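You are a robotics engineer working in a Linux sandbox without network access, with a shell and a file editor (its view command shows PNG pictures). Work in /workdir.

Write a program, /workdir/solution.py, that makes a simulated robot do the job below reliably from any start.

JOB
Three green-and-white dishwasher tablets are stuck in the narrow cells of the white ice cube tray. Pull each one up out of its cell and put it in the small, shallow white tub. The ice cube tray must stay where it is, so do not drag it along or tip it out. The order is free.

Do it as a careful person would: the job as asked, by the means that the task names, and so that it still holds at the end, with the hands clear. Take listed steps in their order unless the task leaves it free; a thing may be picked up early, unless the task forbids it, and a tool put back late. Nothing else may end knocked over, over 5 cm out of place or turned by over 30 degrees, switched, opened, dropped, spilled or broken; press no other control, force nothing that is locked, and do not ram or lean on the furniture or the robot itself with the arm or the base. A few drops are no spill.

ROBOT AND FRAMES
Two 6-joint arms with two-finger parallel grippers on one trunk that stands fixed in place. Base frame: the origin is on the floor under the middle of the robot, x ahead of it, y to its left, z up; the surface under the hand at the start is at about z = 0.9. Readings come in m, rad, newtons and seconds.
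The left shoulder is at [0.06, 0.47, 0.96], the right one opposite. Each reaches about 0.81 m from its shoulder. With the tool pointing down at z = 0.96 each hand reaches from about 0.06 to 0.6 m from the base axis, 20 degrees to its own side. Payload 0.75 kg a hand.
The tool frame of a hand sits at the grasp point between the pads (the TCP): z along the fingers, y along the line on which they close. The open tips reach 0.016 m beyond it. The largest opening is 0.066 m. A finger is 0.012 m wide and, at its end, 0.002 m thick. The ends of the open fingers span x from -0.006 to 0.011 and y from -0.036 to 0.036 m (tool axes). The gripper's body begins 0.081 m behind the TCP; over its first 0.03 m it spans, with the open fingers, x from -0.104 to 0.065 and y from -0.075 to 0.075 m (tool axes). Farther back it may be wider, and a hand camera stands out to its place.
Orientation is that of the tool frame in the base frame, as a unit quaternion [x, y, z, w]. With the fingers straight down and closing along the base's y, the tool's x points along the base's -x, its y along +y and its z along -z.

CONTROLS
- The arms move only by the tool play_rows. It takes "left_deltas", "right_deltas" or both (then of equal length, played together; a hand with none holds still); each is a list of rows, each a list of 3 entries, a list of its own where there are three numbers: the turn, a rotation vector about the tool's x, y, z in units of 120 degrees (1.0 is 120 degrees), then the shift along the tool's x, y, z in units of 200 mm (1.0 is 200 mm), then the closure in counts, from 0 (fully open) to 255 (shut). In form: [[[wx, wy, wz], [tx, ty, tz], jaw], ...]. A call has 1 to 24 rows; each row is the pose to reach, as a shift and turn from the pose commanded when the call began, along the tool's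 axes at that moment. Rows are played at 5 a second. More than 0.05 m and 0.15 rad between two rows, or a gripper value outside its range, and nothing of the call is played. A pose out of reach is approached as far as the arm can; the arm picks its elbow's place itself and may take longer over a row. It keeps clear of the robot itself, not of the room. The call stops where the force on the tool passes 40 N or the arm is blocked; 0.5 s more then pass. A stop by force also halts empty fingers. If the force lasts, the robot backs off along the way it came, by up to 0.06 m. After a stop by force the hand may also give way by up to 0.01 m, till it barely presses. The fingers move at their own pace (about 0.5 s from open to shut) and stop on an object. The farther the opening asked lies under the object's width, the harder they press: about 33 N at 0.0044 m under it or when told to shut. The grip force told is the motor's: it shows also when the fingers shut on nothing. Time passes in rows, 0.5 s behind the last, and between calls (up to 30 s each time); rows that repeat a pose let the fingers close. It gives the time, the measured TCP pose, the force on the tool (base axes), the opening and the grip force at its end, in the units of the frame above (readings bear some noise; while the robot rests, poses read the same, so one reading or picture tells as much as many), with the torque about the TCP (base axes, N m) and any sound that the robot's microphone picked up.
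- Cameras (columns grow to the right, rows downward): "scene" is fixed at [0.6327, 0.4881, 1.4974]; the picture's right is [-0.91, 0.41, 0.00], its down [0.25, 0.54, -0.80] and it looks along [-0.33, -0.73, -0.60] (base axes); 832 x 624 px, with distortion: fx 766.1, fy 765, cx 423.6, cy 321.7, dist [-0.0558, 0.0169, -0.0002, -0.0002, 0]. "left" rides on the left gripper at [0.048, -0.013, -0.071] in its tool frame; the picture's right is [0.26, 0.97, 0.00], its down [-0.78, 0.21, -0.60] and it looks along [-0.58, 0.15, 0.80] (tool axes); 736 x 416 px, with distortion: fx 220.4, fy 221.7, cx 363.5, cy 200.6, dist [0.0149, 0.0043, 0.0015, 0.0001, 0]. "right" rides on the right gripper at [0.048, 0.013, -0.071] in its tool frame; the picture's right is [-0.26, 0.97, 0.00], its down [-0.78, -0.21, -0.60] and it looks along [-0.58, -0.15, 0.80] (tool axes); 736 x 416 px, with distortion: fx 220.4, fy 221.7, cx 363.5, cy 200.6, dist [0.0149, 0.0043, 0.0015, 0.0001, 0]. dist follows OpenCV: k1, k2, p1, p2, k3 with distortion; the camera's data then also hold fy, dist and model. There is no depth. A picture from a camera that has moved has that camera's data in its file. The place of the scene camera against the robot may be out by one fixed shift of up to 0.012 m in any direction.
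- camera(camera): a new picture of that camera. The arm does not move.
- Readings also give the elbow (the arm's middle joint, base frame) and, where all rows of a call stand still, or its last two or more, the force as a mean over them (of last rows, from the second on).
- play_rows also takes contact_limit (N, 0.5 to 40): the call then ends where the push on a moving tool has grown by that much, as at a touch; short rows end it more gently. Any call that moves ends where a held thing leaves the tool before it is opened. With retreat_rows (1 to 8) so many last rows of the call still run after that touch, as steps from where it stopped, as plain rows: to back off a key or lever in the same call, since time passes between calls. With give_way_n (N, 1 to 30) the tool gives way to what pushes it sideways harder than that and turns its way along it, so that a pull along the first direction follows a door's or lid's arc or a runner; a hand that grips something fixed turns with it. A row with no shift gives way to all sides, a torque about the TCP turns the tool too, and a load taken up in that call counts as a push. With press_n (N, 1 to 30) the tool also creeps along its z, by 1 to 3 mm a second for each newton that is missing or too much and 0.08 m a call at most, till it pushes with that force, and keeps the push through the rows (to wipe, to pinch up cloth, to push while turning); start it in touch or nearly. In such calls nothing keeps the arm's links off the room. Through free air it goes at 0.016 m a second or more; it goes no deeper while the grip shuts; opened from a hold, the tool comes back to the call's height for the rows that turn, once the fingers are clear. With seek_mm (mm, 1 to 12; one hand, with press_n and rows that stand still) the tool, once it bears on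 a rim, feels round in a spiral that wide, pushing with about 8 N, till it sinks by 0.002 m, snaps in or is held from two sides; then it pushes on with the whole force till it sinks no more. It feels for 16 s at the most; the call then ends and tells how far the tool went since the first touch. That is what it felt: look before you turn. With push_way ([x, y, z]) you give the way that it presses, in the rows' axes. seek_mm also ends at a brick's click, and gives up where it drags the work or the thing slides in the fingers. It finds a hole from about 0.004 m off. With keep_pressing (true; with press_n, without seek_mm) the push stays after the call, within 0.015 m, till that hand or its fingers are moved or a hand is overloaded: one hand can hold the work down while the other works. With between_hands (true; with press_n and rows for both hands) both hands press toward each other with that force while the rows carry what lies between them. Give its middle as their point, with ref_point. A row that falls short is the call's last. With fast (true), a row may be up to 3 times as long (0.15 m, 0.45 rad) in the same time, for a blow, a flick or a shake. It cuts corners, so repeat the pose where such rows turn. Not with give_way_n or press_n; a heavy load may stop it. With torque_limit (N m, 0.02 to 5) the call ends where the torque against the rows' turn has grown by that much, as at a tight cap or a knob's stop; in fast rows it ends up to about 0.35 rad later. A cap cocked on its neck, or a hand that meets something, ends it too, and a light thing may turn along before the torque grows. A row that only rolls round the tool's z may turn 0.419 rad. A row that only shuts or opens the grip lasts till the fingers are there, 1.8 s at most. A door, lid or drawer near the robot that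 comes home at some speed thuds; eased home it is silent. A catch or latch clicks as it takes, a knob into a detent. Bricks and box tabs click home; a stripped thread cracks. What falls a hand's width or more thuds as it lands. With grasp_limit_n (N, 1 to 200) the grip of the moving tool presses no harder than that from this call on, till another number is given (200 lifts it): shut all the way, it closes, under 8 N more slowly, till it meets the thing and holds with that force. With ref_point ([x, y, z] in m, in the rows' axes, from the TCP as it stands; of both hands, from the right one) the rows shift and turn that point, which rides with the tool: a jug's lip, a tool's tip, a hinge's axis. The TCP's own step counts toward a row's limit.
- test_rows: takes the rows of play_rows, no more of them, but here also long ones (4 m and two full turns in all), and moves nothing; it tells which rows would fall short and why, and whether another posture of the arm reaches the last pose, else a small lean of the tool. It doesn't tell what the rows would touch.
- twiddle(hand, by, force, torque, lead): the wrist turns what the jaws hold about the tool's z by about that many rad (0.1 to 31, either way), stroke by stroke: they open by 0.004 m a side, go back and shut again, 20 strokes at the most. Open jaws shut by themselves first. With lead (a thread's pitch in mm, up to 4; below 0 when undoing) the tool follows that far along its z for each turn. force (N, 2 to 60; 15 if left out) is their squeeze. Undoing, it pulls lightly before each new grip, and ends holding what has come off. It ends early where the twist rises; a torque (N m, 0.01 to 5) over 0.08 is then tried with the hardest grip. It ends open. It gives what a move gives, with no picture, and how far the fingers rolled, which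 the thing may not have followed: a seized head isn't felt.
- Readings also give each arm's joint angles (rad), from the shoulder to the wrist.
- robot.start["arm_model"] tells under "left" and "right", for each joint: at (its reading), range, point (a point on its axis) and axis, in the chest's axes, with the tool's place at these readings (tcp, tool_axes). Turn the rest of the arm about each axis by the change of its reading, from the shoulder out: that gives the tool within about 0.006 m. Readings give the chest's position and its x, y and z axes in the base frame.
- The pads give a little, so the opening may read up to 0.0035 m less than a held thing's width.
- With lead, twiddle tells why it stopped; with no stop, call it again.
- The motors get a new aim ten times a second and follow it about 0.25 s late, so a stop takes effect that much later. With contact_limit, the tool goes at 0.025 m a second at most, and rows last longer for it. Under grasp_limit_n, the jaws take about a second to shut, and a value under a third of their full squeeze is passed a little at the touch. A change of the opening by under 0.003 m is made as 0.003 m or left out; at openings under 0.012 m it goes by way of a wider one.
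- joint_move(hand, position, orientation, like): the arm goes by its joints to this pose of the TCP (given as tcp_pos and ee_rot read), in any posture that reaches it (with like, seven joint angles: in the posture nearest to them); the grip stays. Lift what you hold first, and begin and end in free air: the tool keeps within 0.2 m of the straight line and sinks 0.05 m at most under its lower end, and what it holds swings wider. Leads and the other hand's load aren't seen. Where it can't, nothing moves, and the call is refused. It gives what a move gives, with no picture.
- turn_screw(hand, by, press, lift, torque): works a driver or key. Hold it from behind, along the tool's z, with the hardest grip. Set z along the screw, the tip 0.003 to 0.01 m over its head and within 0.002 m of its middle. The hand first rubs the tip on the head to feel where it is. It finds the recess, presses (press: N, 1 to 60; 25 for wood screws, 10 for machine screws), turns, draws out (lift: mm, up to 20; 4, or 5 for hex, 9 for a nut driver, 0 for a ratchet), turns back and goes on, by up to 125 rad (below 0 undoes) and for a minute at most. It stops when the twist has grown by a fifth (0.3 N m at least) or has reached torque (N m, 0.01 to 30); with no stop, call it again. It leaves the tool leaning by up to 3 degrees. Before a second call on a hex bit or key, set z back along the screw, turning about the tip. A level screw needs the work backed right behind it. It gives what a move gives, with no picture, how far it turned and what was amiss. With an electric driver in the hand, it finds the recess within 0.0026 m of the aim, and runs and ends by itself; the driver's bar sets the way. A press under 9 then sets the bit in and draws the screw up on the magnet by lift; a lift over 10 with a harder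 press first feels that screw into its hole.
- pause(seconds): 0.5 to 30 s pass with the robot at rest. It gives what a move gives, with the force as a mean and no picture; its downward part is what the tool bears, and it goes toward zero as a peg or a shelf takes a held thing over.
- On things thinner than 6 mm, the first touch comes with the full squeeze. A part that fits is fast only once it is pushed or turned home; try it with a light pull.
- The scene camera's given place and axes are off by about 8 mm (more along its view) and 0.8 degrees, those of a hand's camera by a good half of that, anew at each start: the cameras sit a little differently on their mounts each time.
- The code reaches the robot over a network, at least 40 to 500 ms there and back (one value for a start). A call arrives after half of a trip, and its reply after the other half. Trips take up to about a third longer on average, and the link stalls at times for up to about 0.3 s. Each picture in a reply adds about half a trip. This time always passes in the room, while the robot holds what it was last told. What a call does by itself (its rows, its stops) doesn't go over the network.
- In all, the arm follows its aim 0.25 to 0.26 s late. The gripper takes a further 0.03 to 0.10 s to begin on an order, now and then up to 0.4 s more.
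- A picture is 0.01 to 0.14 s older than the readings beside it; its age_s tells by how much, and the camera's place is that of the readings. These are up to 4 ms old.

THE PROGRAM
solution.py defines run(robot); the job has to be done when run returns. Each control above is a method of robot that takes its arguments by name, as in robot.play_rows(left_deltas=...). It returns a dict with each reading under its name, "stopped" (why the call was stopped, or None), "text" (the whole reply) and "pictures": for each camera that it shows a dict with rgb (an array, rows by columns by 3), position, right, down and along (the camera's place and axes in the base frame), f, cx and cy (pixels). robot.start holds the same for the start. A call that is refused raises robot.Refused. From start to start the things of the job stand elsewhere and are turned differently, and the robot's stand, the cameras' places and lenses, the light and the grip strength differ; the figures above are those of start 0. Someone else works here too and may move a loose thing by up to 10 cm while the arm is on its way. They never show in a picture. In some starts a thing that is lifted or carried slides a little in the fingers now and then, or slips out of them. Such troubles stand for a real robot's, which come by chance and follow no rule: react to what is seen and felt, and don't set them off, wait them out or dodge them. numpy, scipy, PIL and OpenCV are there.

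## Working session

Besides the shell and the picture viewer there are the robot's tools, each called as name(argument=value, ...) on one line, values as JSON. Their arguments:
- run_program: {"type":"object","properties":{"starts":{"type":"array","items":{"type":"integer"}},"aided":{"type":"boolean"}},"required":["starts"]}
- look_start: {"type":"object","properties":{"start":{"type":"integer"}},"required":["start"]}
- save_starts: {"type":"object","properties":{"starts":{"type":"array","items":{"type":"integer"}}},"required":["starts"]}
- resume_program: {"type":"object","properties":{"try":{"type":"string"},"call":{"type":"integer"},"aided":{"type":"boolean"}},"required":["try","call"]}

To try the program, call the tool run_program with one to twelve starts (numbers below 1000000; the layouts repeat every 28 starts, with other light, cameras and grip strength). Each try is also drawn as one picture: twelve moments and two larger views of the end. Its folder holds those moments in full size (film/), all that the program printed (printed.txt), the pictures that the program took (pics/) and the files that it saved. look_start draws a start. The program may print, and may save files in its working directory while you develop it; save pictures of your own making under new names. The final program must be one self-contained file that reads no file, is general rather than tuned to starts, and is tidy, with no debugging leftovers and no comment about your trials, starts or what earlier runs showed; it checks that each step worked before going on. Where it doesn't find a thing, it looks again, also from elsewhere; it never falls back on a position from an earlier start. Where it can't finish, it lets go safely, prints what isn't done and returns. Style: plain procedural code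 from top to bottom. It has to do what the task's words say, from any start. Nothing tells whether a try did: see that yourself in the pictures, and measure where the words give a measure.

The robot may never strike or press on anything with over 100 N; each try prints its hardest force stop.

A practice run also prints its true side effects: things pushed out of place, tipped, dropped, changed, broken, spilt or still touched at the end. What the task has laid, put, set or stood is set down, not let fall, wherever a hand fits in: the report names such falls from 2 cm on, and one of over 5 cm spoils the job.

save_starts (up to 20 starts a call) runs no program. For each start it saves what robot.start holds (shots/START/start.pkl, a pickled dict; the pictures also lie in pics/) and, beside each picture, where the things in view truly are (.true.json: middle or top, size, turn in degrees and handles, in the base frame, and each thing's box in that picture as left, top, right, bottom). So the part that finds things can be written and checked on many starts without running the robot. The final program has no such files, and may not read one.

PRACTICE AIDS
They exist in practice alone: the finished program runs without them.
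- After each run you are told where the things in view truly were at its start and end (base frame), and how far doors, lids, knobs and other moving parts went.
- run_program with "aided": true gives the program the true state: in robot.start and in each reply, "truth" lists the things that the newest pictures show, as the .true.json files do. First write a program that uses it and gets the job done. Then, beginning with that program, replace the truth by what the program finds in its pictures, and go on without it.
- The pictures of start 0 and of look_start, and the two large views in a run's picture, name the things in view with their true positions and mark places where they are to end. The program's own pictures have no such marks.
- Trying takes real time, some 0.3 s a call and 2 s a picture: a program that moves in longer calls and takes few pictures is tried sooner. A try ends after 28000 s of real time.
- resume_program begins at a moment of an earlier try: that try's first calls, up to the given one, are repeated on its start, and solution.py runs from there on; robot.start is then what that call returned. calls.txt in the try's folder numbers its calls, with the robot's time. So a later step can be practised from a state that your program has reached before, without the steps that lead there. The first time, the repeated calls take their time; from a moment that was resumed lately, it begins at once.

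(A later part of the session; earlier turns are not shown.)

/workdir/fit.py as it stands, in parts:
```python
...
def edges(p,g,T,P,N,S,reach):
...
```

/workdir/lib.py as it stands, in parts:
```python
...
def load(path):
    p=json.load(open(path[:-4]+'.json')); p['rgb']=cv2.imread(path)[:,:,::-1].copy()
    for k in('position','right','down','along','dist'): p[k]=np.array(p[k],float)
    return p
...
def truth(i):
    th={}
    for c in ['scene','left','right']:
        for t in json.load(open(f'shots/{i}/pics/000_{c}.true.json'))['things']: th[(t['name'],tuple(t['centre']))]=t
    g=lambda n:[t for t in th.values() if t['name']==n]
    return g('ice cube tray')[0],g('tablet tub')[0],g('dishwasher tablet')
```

View /workdir/pics/m.png

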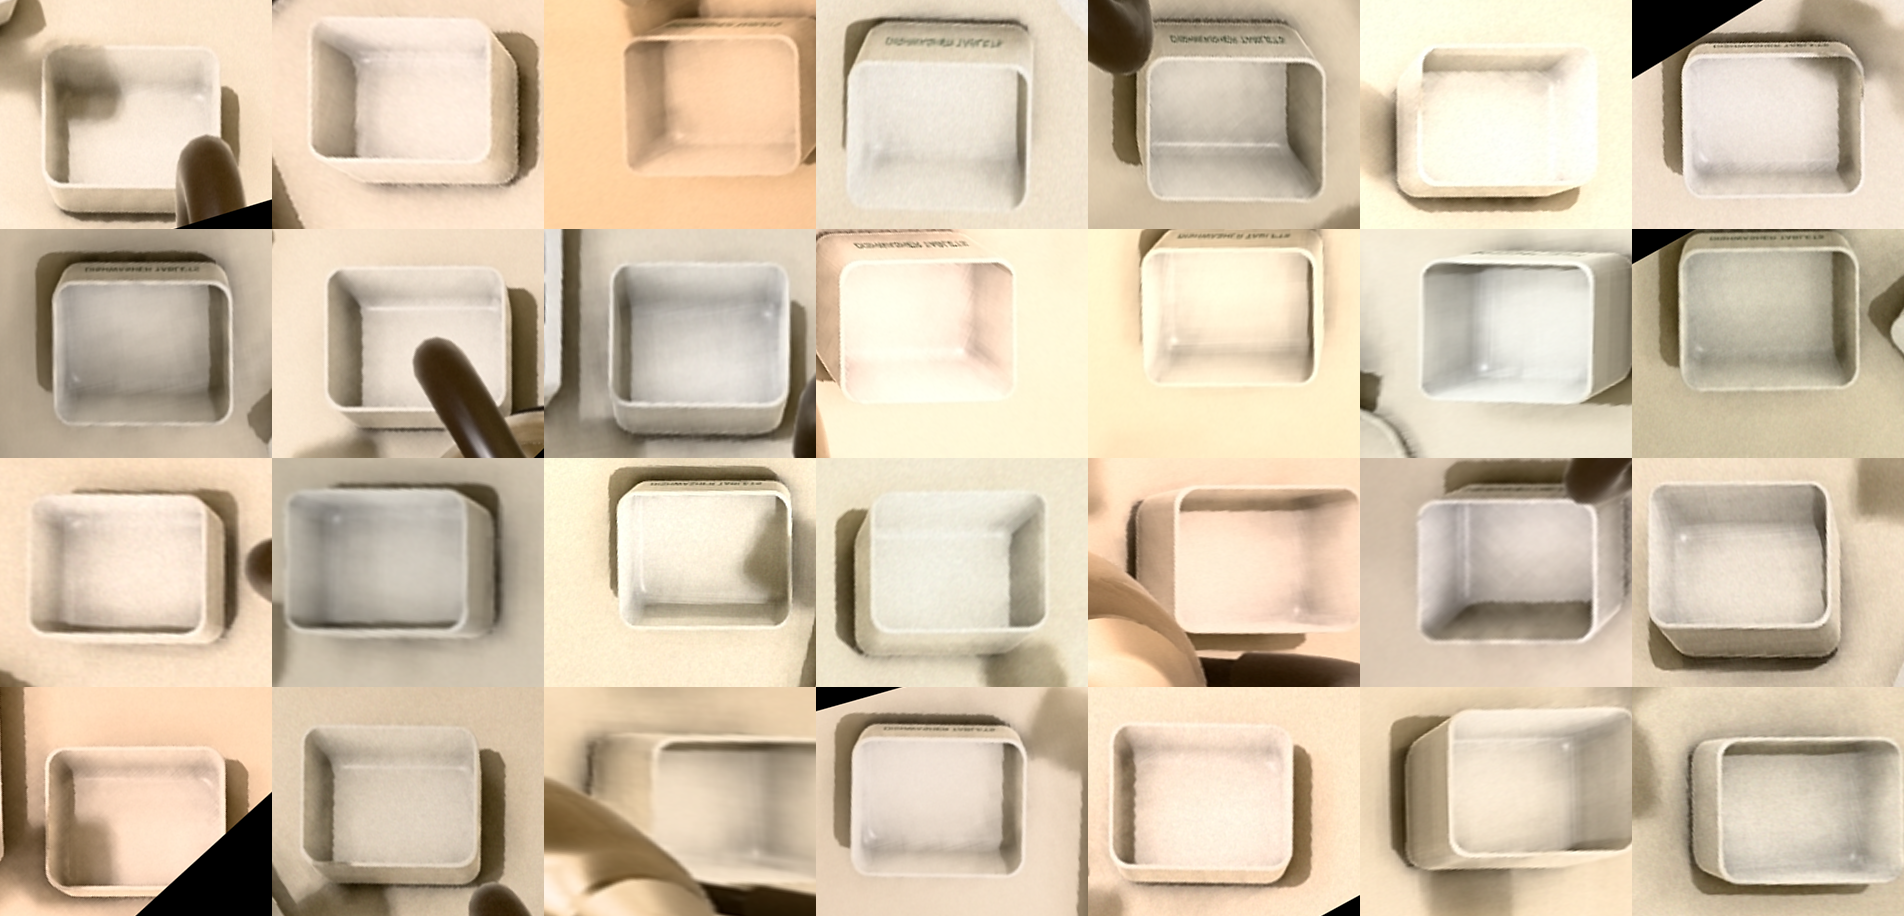

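```bash
cd /workdir; mkdir -p src; cat > src/a_head.py <<'E'
"""Pull three dishwasher tablets out of an ice cube tray and set them down in a tub.

The arms' readings are off by several degrees, so all close work is steered by the hand's
camera: its place on the hand is found from the fingers, and the hand's place against the
tray or the tub from their outlines. Poses are 4 x 4 matrices, lengths metres.
"""
import cv2
import numpy as np
from scipy.spatial.transform import Rotation

# The things. The frames of the tray and the tub lie in their top faces, x along their length.
TRAY_HALF, TRAY_HEIGHT = (0.135, 0.0525), 0.032
CELL_HALF, CELL_PITCH, CELL_ROW = (0.0143, 0.0189), 0.0352, 0.0223
TUB_HALF, TUB_HEIGHT, TUB_WALL, TUB_CORNER = (0.0625, 0.05), 0.035, 0.0024, 0.014
COUNTER = 0.9
CELLS = np.array([(i * CELL_PITCH, j * CELL_ROW, 0) for i in range(-3, 4) for j in (-1, 1)])
E
cat > src/b_geom.py <<'E'


# ---------------------------------------------------------------- geometry

def pose(place=(0, 0, 0), turn=(0, 0, 0)):
    """The pose with this place and this rotation vector."""
    frame = np.eye(4)
    frame[:3, :3] = Rotation.from_rotvec(turn).as_matrix()
    frame[:3, 3] = place
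    return frame


def turn_of(frame):
    return Rotation.from_matrix(frame[:3, :3]).as_rotvec()


def inverse(frame):
    return np.linalg.inv(frame)


def moved(frame, points):
    return np.asarray(points) @ frame[:3, :3].T + frame[:3, 3]


def length(vector):
    return np.linalg.norm(vector, axis=-1)


def unit(vector):
    return vector / np.maximum(length(vector), 1e-12)[..., None]


def camera_pose(picture):
    """Where the robot says that the picture was taken from."""
    axes = np.column_stack([picture["right"], picture["down"], picture["along"]])
    return pose(picture["position"], Rotation.from_matrix(axes).as_rotvec())


def project(picture, points):
    """Pixels of points in the camera's frame; those out of the lens's field land far outside."""
    depth = np.maximum(points[..., 2], 1e-6)
    x, y = np.clip(points[..., 0] / depth, -2.5, 2.5), np.clip(points[..., 1] / depth, -2.5, 2.5)
    k1, k2, p1, p2, k3 = picture.get("dist", np.zeros(5))
    r = x * x + y * y
    radial = 1 + r * (k1 + r * (k2 + r * k3))
    u = x * radial + 2 * p1 * x * y + p2 * (r + 2 * x * x)
    v = y * radial + 2 * p2 * x * y + p1 * (r + 2 * y * y)
    return np.stack([picture["f"] * u + picture["cx"], picture.get("fy", picture["f"]) * v + picture["cy"]], -1)


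def in_view(picture, pixels):
    rows, columns = picture["rgb"].shape[:2]
    return (pixels > 2).all(-1) & (pixels < (columns - 3, rows - 3)).all(-1)


def sample(image, pixels):
    grid = pixels.reshape(len(pixels), -1, 2).astype(np.float32)
    values = cv2.remap(image, grid, None, cv2.INTER_LINEAR, borderMode=cv2.BORDER_REPLICATE)
    return values.reshape(pixels.shape[:-1] + image.shape[2:])


def brightness(picture):
    """Log brightness, leaning to blue, where white plastic stands out best from the counter."""
    if "brightness" not in picture:
        grey = picture["rgb"].astype(np.float32) @ np.float32([0.15, 0.35, 0.5])
        picture["brightness"] = np.log(cv2.GaussianBlur(grey, (0, 0), 0.6) + 20)
    return picture["brightness"]
E
cat > src/c_outline.py <<'E'


# ---------------------------------------------------------------- outlines

def line_edge(start, end, bright, sure=1.0):
    """Rows of an outline along a straight edge: point, tangent, the way to its bright side,
    and whether that side is surely the brighter one."""
    start, end = np.array(start, float), np.array(end, float)
    points = np.linspace(start, end, int(length(end - start) / 0.004) + 2)
    return np.column_stack([points, np.tile([*unit(end - start), *bright, sure], (len(points), 1))])


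def box_edges(middle, half, corner, outward, sure=1.0):
    """The sides of a level rectangle without its corners, bright outside (1) or inside (-1)."""
    x, y = half
    sides = []
    for s in (-1, 1):
        sides.append(line_edge((s * x, corner - y, 0), (s * x, y - corner, 0), (s * outward, 0, 0), sure))
        sides.append(line_edge((corner - x, s * y, 0), (x - corner, s * y, 0), (0, s * outward, 0), sure))
    rows = np.vstack(sides)
    rows[:, :3] += middle
    return rows


def rim_edges(inset, outward):
    """One edge of the tub's rim, with its round corners."""
    rows = [box_edges((0, 0, 0), np.subtract(TUB_HALF, inset), TUB_CORNER - inset, outward)]
    for angle in np.radians(np.arange(11.25, 360, 22.5)):
        way = np.array([np.cos(angle), np.sin(angle), 0])
        centre = np.sign(way) * (TUB_HALF[0] - TUB_CORNER, TUB_HALF[1] - TUB_CORNER, 0)
        rows.append([[*(centre + (TUB_CORNER - inset) * way), -way[1], way[0], 0, *(outward * way), 1]])
    return np.vstack(rows)


TRAY_OUTLINE = np.vstack([box_edges(cell, CELL_HALF, 0.003, 1) for cell in CELLS]
                         + [box_edges((0, 0, 0), TRAY_HALF, 0.012, -1, sure=0.0)])
TUB_OUTLINE = np.vstack([rim_edges(0, -1), rim_edges(TUB_WALL, 1)])


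def find_edges(picture, frame, outline, reach, contrast):
    """Looks for each point of an outline across its edge, up to reach pixels away. The frame is
    given in the camera's. Returns the pixels expected, the normals, the shifts found, their
    weights (0: no edge), and which points lie in the picture and clear of the black robot."""
    points = moved(frame, outline[:, :3])
    pixels = project(picture, points)
    along = unit(project(picture, points + 1e-4 * outline[:, 3:6] @ frame[:3, :3].T) - pixels)
    across = along[:, ::-1] * (1, -1)
    to_bright = project(picture, points + 1e-4 * outline[:, 6:9] @ frame[:3, :3].T) - pixels
    across *= np.sign((across * to_bright).sum(1))[:, None]

    steps = np.arange(-reach - 1, reach + 1.01, 0.5)
    line = pixels[:, None] + steps[:, None] * across[:, None]
    profile = np.mean([sample(brightness(picture), line + k * along[:, None]) for k in (-1.5, -0.5, 0.5, 1.5)], 0)
    rise = profile[:, 2:] - profile[:, :-2]
    rise = np.where(outline[:, 9:] > 0, rise, np.abs(rise))
    before, here, after, steps = rise[:, :-2], rise[:, 1:-1], rise[:, 2:], steps[2:-2]
    merit = np.clip(here / contrast, 0, 3) * np.exp(-0.5 * (steps / reach) ** 2) * (here > before) * (here >= after)
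    best = np.arange(len(outline)), merit.argmax(1)
    bend = np.minimum(before[best] - 2 * here[best] + after[best], -1e-6)
    shifts = steps[best[1]] + np.clip(0.25 * (before[best] - after[best]) / bend, -0.25, 0.25)
    shown = in_view(picture, pixels) & (profile.max(1) > np.log(95))
    weights = np.clip(here[best] / contrast, 0, 1) * (merit[best] > 0.15) * shown
    return pixels, across, shifts, weights, shown


def fit_outline(picture, guess, outline, spread, reaches, contrast):
    """Refines a frame (in the camera's) till its outline lies on the picture's edges. The spread
    tells how far the guess may be off: three turns, three shifts. Returns the frame, the share
    of the points shown that lie on an edge, and the share of all points that are shown."""
    frame, spread = guess, np.array(spread)
    nudges = [pose(change[3:], change[:3]) for change in 1e-5 * np.eye(6)]
    for reach in reaches:
        pixels, across, shifts, weights, _ = find_edges(picture, frame, outline, reach, contrast)
        found = pixels + across * shifts[:, None]
        weights = weights * (0.3 + 0.7 * outline[:, 9])
        for _ in range(3):
            now = project(picture, moved(frame, outline[:, :3]))
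            misses = ((found - now) * across).sum(1)
            slopes = np.column_stack([((project(picture, moved(frame @ nudge, outline[:, :3])) - now) * across).sum(1)
                                      for nudge in nudges]) / 1e-5
            trust = weights / (1 + (misses / (0.5 * reach)) ** 2) ** 2 / reach ** 2
            drift = inverse(guess) @ frame
            change = np.linalg.solve(slopes.T @ (slopes * trust[:, None]) + np.diag(spread ** -2.0),
                                     slopes.T @ (trust * misses) - np.r_[turn_of(drift), drift[:3, 3]] / spread ** 2)
            frame = frame @ pose(change[3:], change[:3])
    _, _, shifts, weights, shown = find_edges(picture, frame, outline, 2, contrast)
    on_edge = (weights > 0.3) & (np.abs(shifts) < 1.0)
    return frame, on_edge.sum() / max(shown.sum(), 1), shown.mean()
E
cat > src/d_search.py <<'E'


# ---------------------------------------------------------------- finding the tray and the tub

def shifted(image, x, y):
    """A top view read this far off along x and y."""
    return np.roll(image, (-round(y / GRID), -round(x / GRID)), (0, 1))


def side_scores(evidence, half_length):
    """Evidence for an edge along the columns, as its mean over a side's length, with some slack."""
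    mean = cv2.blur(evidence, (1, 2 * round(half_length / GRID) + 1))
    return cv2.dilate(mean, np.ones((1, 3), np.uint8))


def tray_scores(view):
    """How well each place of a top view fits the middle of a tray that lies along its rows."""
    cell = 0
    for image, (half, other), back in ((view, CELL_HALF, np.asarray), (view.T, CELL_HALF[::-1], np.transpose)):
        rise = np.tanh(cv2.Sobel(image, cv2.CV_32F, 1, 0) / 0.25)
        cell = cell + back(shifted(side_scores(rise, other), half, 0) + shifted(side_scores(-rise, other), -half, 0))
    return sum(shifted(cell, x, y) for x, y, _ in CELLS) / (4 * len(CELLS))


def tub_scores(view):
    """The same for the tub, whose rim shows as a thin bright line."""
    sides = []
    for image, (half, other), back in ((view, TUB_HALF, np.asarray), (view.T, TUB_HALF[::-1], np.transpose)):
        image = cv2.blur(image, (1, 5))
        over = image - shifted(image, 2 * GRID, 0), image - shifted(image, -2 * GRID, 0)
        ridge = side_scores(np.tanh(np.maximum(np.minimum(*over) + 0.1 * np.maximum(*over), 0) / 0.03), other - 0.008)
        sides += [back(shifted(ridge, s * (half - TUB_WALL / 2), 0)) for s in (-1, 1)]
    return np.mean(np.sqrt(np.maximum(sides, 0)), 0)


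def candidates(picture, camera, scores, height, middle, radius, count):
    """The likeliest level poses at this height and around this middle, the best first."""
    size = 2 * round((radius + TRAY_HALF[0]) / GRID) + 1
    steps = (np.arange(size) - size // 2) * GRID
    x, y = np.meshgrid(steps, steps)
    plane = np.dstack([x + middle[0], y + middle[1], np.full_like(x, height)])
    pixels = project(picture, moved(inverse(camera), plane))
    top_view = sample(brightness(picture), pixels) * in_view(picture, pixels).astype(np.float32)
    near = np.hypot(x, y) < radius
    found = []
    for degrees in range(0, 180, 3):
        turn = cv2.getRotationMatrix2D((size // 2, size // 2), degrees, 1)
        score = scores(cv2.warpAffine(top_view, turn, (size, size))) * near
        frame = pose((middle[0], middle[1], height), (0, 0, np.radians(degrees)))
        for _ in range(3):
            _, best, _, (column, row) = cv2.minMaxLoc(score)
            found.append((best, frame @ pose((steps[column], steps[row], 0))))
            cv2.circle(score, (column, row), round(0.02 / GRID), 0, -1)
    kept = []
    for _, frame in sorted(found, key=lambda entry: -entry[0]):
        if not any(length(frame[:3, 3] - other[:3, 3]) < 0.02 and abs(frame[:3, 0] @ other[:3, 0]) > 0.97 for other in kept):
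            kept.append(frame)
        if len(kept) == count:
            break
    return kept
E
echo "GRID = 0.002" >> src/a_head.py
cat src/a_head.py src/b_geom.py src/c_outline.py src/d_search.py > per.py
cat > t5.py <<'E'
from per import *
from lib import load, truth
import sys,time
cams=sys.argv[1].split(',')
for i in range(28):
  for c in cams:
    p=load(f'shots/{i}/pics/000_{c}.png'); tr,tb,_=truth(i); C=camera_pose(p); out=f'{i} {c}'
    for t,sc,ol,z,con in((tr,tray_scores,TRAY_OUTLINE,0.932,0.05),(tb,tub_scores,TUB_OUTLINE,0.935,0.025)):
        t0=time.time();res=[]
        for k,f in enumerate(candidates(p,C,sc,z,(0.47,0),0.33,5)):
            sp=(0.02,0.02,1,1,1,0.01) if c=='scene' else (0.07,0.07,1,1,1,0.015)
            F,q,v=fit_outline(p,inverse(C)@f,ol,sp,(6,5,4,3,2,2),con)
            W=C@F;res.append((length(W[:2,3]-t['centre'][:2])*1000,q,v,k,(W[2,3]-z)*1000))
        res.sort(key=lambda r:-r[1]*r[2]**.5)
        b=res[0];o=[r for r in res if abs(r[0]-b[0])>5]
        out+=' | d%4.0f q%.2f v%.2f k%d dz%3.0f'%b+(' (next d%4.0f q%.2f v%.2f)'%o[0][:3] if o else ' '*25)
    print(out,'%.1fs'%(time.time()-t0))
E
python3 t5.py scene
```

```text
0 scene | d   2 q0.84 v1.00 k0 dz  0 (next d  33 q0.75 v1.00) | d   4 q0.73 v0.90 k3 dz  1 (next d 325 q0.36 v1.00) 0.5s
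1 scene | d  11 q0.96 v1.00 k0 dz 11 (next d  46 q0.89 v0.90) | d  12 q0.78 v1.00 k0 dz  8 (next d 192 q0.44 v1.00) 0.4s
2 scene | d  15 q0.90 v1.00 k0 dz -1 (next d  48 q0.76 v0.98) | d  17 q0.78 v1.00 k0 dz -6 (next d 236 q0.42 v0.99) 0.4s
3 scene | d   5 q0.82 v0.94 k0 dz 15 (next d  37 q0.72 v0.97) | d   6 q0.71 v1.00 k0 dz 14 (next d 173 q0.50 v1.00) 0.4s
4 scene | d  10 q0.95 v1.00 k0 dz  4 (next d  25 q0.83 v0.98) | d  13 q0.98 v1.00 k0 dz  0 (next d 194 q0.46 v1.00) 0.4s
5 scene | d  12 q0.81 v0.97 k0 dz -6 (next d  47 q0.70 v0.97) | d 251 q0.32 v1.00 k0 dz  5 (next d 237 q0.33 v0.88) 0.4s
6 scene | d   5 q0.96 v1.00 k0 dz 10 (next d  34 q0.79 v0.99) | d   5 q0.93 v1.00 k0 dz  9 (next d 241 q0.44 v1.00) 0.4s
7 scene | d   6 q0.97 v1.00 k0 dz  8 (next d  37 q0.83 v0.97) | d   7 q0.97 v1.00 k0 dz  3 (next d 231 q0.45 v0.91) 0.4s
8 scene | d   8 q0.85 v1.00 k0 dz 11 (next d  34 q0.79 v0.89) | d   7 q0.96 v0.91 k0 dz  7 (next d 286 q0.47 v1.00) 0.4s
9 scene | d  15 q0.95 v1.00 k0 dz  3 (next d  45 q0.85 v0.96) | d  14 q0.88 v1.00 k0 dz  6 (next d  23 q0.51 v0.99) 0.4s
10 scene | d  18 q0.88 v1.00 k0 dz -2 (next d  53 q0.75 v1.00) | d  16 q0.81 v1.00 k3 dz -3 (next d 237 q0.48 v1.00) 0.5s
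11 scene | d  10 q0.90 v1.00 k0 dz-12 (next d  27 q0.82 v0.94) | d   9 q0.86 v1.00 k0 dz-14 (next d 229 q0.45 v1.00) 0.4s
12 scene | d   9 q0.97 v1.00 k0 dz -2 (next d  40 q0.85 v0.95) | d   7 q0.76 v1.00 k1 dz -5 (next d 240 q0.43 v1.00) 0.4s
13 scene | d  21 q0.96 v1.00 k0 dz -1 (next d  52 q0.83 v0.98) | d  17 q0.88 v1.00 k0 dz -0 (next d 183 q0.44 v1.00) 0.4s
14 scene | d  15 q0.99 v1.00 k0 dz  2 (next d  41 q0.93 v0.89) | d  17 q0.65 v1.00 k0 dz -4 (next d 225 q0.44 v1.00) 0.4s
15 scene | d  21 q0.89 v1.00 k0 dz  3 (next d  56 q0.72 v1.00) | d  22 q0.70 v1.00 k0 dz  2 (next d 218 q0.39 v1.00) 0.4s
16 scene | d  16 q0.94 v1.00 k0 dz-19 (next d  43 q0.81 v1.00) | d  15 q0.87 v1.00 k0 dz-17 (next d  36 q0.57 v0.84) 0.4s
17 scene | d  16 q0.90 v1.00 k0 dz -6 (next d  23 q0.84 v0.90) | d  14 q0.77 v1.00 k2 dz -5 (next d 207 q0.40 v1.00) 0.4s
18 scene | d  17 q0.81 v1.00 k0 dz 16 (next d  26 q0.69 v0.99) | d  14 q0.75 v1.00 k0 dz 18 (next d 218 q0.48 v1.00) 0.5s
19 scene | d  11 q0.92 v1.00 k0 dz  6 (next d  46 q0.83 v0.97) | d   9 q0.86 v1.00 k0 dz  2 (next d 326 q0.50 v0.98) 0.5s
20 scene | d  14 q0.94 v0.96 k0 dz 15 (next d  43 q0.85 v0.95) | d  16 q0.96 v1.00 k0 dz 11 (next d 171 q0.50 v1.00) 0.5s
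21 scene | d  12 q0.98 v1.00 k0 dz  4 (next d  47 q0.82 v0.99) | d  11 q0.83 v0.81 k2 dz -1 (next d 156 q0.42 v0.93) 0.4s
22 scene | d  20 q0.95 v1.00 k0 dz -5 (next d  54 q0.78 v1.00) | d  18 q0.88 v1.00 k0 dz -8 (next d 162 q0.42 v0.99) 0.4s
23 scene | d  27 q0.92 v1.00 k0 dz 13 (next d  43 q0.85 v0.90) | d  38 q0.49 v1.00 k4 dz  4 (next d 202 q0.44 v1.00) 0.4s
24 scene | d  18 q0.93 v1.00 k0 dz-17 (next d  51 q0.80 v0.98) | d  15 q0.85 v1.00 k0 dz-15 (next d 182 q0.43 v1.00) 0.4s
25 scene | d  16 q0.87 v1.00 k0 dz 20 (next d  31 q0.78 v0.99) | d  16 q0.87 v1.00 k0 dz 17 (next d   1 q0.61 v1.00) 0.4s
26 scene | d  16 q0.99 v1.00 k0 dz 14 (next d  51 q0.81 v1.00) | d  18 q0.81 v1.00 k2 dz 14 (next d 268 q0.50 v1.00) 0.4s
27 scene | d  15 q0.93 v1.00 k0 dz 13 (next d  50 q0.80 v0.99) | d  19 q0.97 v1.00 k0 dz 14 (next d 174 q0.44 v0.99) 0.4s
```

```bash
cd /workdir; cat > t6.py <<'E'
from lib import *
def need(S,P,d,z,R=0.59):
    for th in range(0,70):
        t=np.radians(th);W=np.r_[P[:2]-0.216*np.sin(t)*d,z+0.216*np.cos(t)]
        if np.linalg.norm(W-S)<=R: return th
    return 99
for i in range(28):
    tr,tb,tabs=truth(i);a=np.radians(tr['yaw']);out=f'{i:2d}'
    th={t['name']:t for c in ('scene','left','right') for t in json.load(open(f'shots/{i}/pics/000_{c}.true.json'))['things']}
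    for S in(np.array([.06,.47,.96]),np.array([.06,-.47,.96])):
        P=np.array(tb['centre']);d=(P-S)[:2]/np.linalg.norm((P-S)[:2]);k=need(S,P-np.r_[0.02*d,0],d,0.96)
        out+=f' | tub {k:2d} tabs'
        for t in sorted(tabs,key=lambda t:t['centre'][1]):
            P=np.array(t['centre']);r=[]
            for d in(np.array([-np.sin(a),np.cos(a)]),np.array([np.cos(a),np.sin(a)])):
                d=d*np.sign(d@(P-S)[:2]);r.append(need(S,P,d,0.975))
            out+=' %2d/%2d'%tuple(r)
    print(out,tb['centre'][:2],th['kettle']['centre'][:2])
E
python3 t6.py
```

```text
 0 | tub 17 tabs 49/58 30/42 16/27 | tub 37 tabs  0/ 0  0/ 0  0/ 0 [0.542, 0.056] [0.631, 0.294]
 1 | tub 59 tabs 99/49 99/30 48/12 | tub 16 tabs  0/ 0  0/ 0  3/ 4 [0.581, -0.115] [0.63, 0.294]
 2 | tub 36 tabs 26/99 19/99 15/99 | tub 26 tabs  0/ 0  0/ 0 99/12 [0.563, -0.029] [0.631, 0.294]
 3 | tub 40 tabs 33/61 22/47 14/38 | tub 15 tabs  0/ 0  0/ 0 99/ 4 [0.541, -0.072] [0.63, 0.294]
 4 | tub 55 tabs 44/28 15/12  0/ 0 | tub 20 tabs  0/ 0 11/ 7 49/24 [0.586, -0.096] [0.63, 0.244]
 5 | tub 27 tabs 99/30 99/13  0/ 0 | tub 36 tabs  0/ 0  0/ 0  7/ 7 [0.567, 0.024] [0.631, 0.294]
 6 | tub 28 tabs 99/34 45/17  0/ 0 | tub 26 tabs  0/ 0  0/ 0  0/ 0 [0.543, -0.006] [0.631, 0.244]
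 7 | tub 52 tabs 99/26 99/ 9  0/ 0 | tub 16 tabs  0/ 0  0/ 0  9/11 [0.569, -0.098] [0.631, 0.294]
 8 | tub 28 tabs 99/31 36/14  0/ 0 | tub 39 tabs  0/ 0  0/ 0  0/ 0 [0.577, 0.03] [0.631, 0.244]
 9 | tub 21 tabs 99/48 51/30 18/14 | tub 33 tabs  0/ 0  0/ 0 21/16 [0.543, 0.035] [0.631, 0.294]
10 | tub 25 tabs 99/32 42/15  0/ 0 | tub 48 tabs  0/ 0  5/ 6 22/22 [0.588, 0.066] [0.63, 0.294]
11 | tub 34 tabs 99/26 99/ 9  0/ 0 | tub 29 tabs  0/ 0  0/ 0  9/11 [0.565, -0.015] [0.631, 0.294]
12 | tub 33 tabs 99/30 25/13  0/ 0 | tub 39 tabs  0/ 0  0/ 0  0/ 0 [0.589, 0.018] [0.631, 0.294]
13 | tub 27 tabs 27/50 17/38  9/28 | tub 32 tabs  0/ 0  0/ 0 99/ 7 [0.556, 0.013] [0.63, 0.294]
14 | tub 43 tabs 31/99 38/99 47/99 | tub 29 tabs  0/ 0  0/ 0  0/ 0 [0.59, -0.039] [0.631, 0.244]
15 | tub 41 tabs 36/26 10/ 9  0/ 0 | tub 13 tabs  0/ 0 20/12 68/29 [0.539, -0.079] [0.631, 0.244]
16 | tub 21 tabs 55/49 30/33 13/17 | tub 35 tabs  0/ 0  0/ 0 24/ 9 [0.548, 0.039] [0.63, 0.294]
17 | tub 27 tabs 99/54 39/36 18/20 | tub 43 tabs  0/ 0  0/ 0 32/17 [0.583, 0.047] [0.631, 0.344]
18 | tub 24 tabs 53/23 10/ 6  0/ 0 | tub 28 tabs  0/ 0  4/ 3 33/21 [0.537, 0.011] [0.631, 0.244]
19 | tub 39 tabs 17/ 7  0/ 0  0/ 0 | tub 30 tabs  0/ 0  1/ 1 41/18 [0.581, -0.024] [0.63, 0.294]
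20 | tub 37 tabs 99/36 67/19  2/ 1 | tub 28 tabs  0/ 0  4/ 5 20/22 [0.572, -0.024] [0.631, 0.344]
21 | tub 24 tabs 99/46 52/28 16/11 | tub 34 tabs  0/ 0  0/ 0 13/ 9 [0.552, 0.028] [0.63, 0.294]
22 | tub 32 tabs 45/48 26/32 11/17 | tub 24 tabs  0/ 0  0/ 0 50/15 [0.549, -0.022] [0.631, 0.244]
23 | tub 35 tabs  0/ 0  1/ 2 15/18 | tub 43 tabs  3/ 4 14/21 30/36 [0.603, 0.023] [0.63, 0.294]
24 | tub 40 tabs 52/60 32/43 18/29 | tub 23 tabs  0/ 0  0/ 0 30/ 9 [0.563, -0.048] [0.631, 0.294]
25 | tub 39 tabs 24/47 15/36  8/27 | tub 30 tabs  0/ 0  0/ 0 99/14 [0.582, -0.023] [0.63, 0.294]
26 | tub 10 tabs 30/20  3/ 3  0/ 0 | tub 53 tabs  0/ 0  8/ 4 58/22 [0.552, 0.118] [0.631, 0.344]
27 | tub 33 tabs 25/14  0/ 0  0/ 0 | tub 16 tabs  0/ 0  6/ 3 52/20 [0.526, -0.047] [0.631, 0.294]
```

```bash
cd /workdir; cat > src/e_motion.py <<'E'


# ---------------------------------------------------------------- moving

def read_pose(state, hand):
    """The pose of a hand's TCP as the motors tell it."""
    now = state["now"]
    return pose(now[hand + "_tcp_pos"], Rotation.from_quat(now[hand + "_ee_rot"]).as_rotvec())


def move(robot, state, hand, goals, opening=None, step=0.03, rest=0, **limits):
    """Takes a hand through these poses (as read) in straight lines. False if it was stopped."""
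    if opening is not None:
        state["jaw"][hand] = round(255 * (1 - opening / FULL_OPENING))
    path = [read_pose(state, hand)]
    for goal in goals:
        start = path[-1]
        shift, turn = goal[:3, 3] - start[:3, 3], turn_of(inverse(start) @ goal)
        count = int(max(length(shift) / step, length(turn) / min(4 * step, 0.14))) + 1
        path += [pose(k / count * shift) @ start @ pose(turn=k / count * turn) for k in range(1, count + 1)]
    path += [path[-1]] * rest
    for first in range(0, len(path) - 1, 20):
        changes = [inverse(path[first]) @ frame for frame in path[first + 1:first + 21]]
        rows = [[(turn_of(change) / np.radians(120)).tolist(), (change[:3, 3] / 0.2).tolist(), state["jaw"][hand]]
                for change in changes]
        state["now"] = robot.play_rows(**{hand + "_deltas": rows}, **limits)
        if state["now"]["stopped"]:
            return False
    return True


def take_picture(robot, camera):
    return dict(robot.camera(camera=camera)["pictures"][camera])


def tool_pose(tip, forward, lean=0.0):
    """The TCP's pose with the fingertips at this point, the camera looking along the level
    direction forward, and the fingers leaning that way from the vertical."""
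    upright = pose(tip, (0, 0, np.arctan2(forward[1], forward[0]))) @ pose(turn=(0, np.pi - lean, 0))
    return upright @ pose((0, 0, -TIP))
E
cat >> src/a_head.py <<'E'
FULL_OPENING, TIP = 0.066, 0.016
SHOULDERS = {"left": np.array([0.06, 0.47, 0.96]), "right": np.array([0.06, -0.47, 0.96])}
E
cat > exp_collect.py <<'E'

import pickle
def run(robot):
    state={'now':robot.start,'jaw':{'left':0,'right':0}}
    things=robot.start['truth']
    g=lambda n:[t for t in things if t['name']==n]
    tray,tub,tabs=g('ice cube tray')[0],g('tablet tub')[0],g('dishwasher tablet')
    log=[]
    def snap(c,tag,h):
        p=take_picture(robot,c);log.append(dict(tag=tag,hand=h,cam=c,pic=p,tcp=read_pose(state,h),now={k:v for k,v in state['now'].items() if k not in('pictures',)}))
    def park(h):
        s=1 if h=='left' else -1
        ok=move(robot,state,h,[tool_pose((0.13,0.22*s,1.09),(0.3,-s))],step=0.04);print('park',h,ok,state['now']['stopped'],state['now'][h+'_tcp_pos'])
    park('left');park('right');snap('scene','parked','left')
    for h in('right','left'):
        S=SHOULDERS[h]
        P=np.array(sorted(tabs,key=lambda t:length(t['centre']-S))[0]['centre']);a=np.radians(tray['yaw'])
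        d=np.array([-np.sin(a),np.cos(a)]);d*=np.sign(d@(P-S)[:2])
        print(move(robot,state,h,[tool_pose((P[0],P[1],1.06),d,0.3)]));snap(h,'high',h)
        print(move(robot,state,h,[tool_pose((P[0],P[1],0.98),d,0.2)],rest=1));snap(h,'f66',h)
        for o in(0.044,0.022,0.0):
            move(robot,state,h,[],opening=o,rest=3);snap(h,'f%d'%(o*1000),h)
        P=np.array(tub['centre']);d=unit((P-S)[:2])
        for th in range(0,70):
            t=np.radians(th)
            if length(np.r_[P[:2]-(0.02+0.216*np.sin(t))*d,0.99+0.216*np.cos(t)]-S)<0.59:break
        print(h,'lean',th)
        if th<56:
            for z,back in((1.02,0.07),(0.975,0.02)):
                print(move(robot,state,h,[tool_pose((*(P[:2]-back*d),z),d,t)],opening=0.015,rest=1),state['now']['stopped'],state['now'][h+'_joint angles']);snap(h,'tub',h)
            snap('scene','tub',h)
            move(robot,state,h,[tool_pose((*(P[:2]-0.1*d),1.06),d,t)],opening=0.066)
        else: move(robot,state,h,[pose((0,0,0.07))@read_pose(state,h)],opening=0.066)
        park(h)
    pickle.dump(dict(log=log,tray=tray,tub=tub,tabs=tabs),open('log.pkl','wb'))
E
cat src/a_head.py src/b_geom.py src/e_motion.py exp_collect.py > solution.py
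```

```text
(no output)
```

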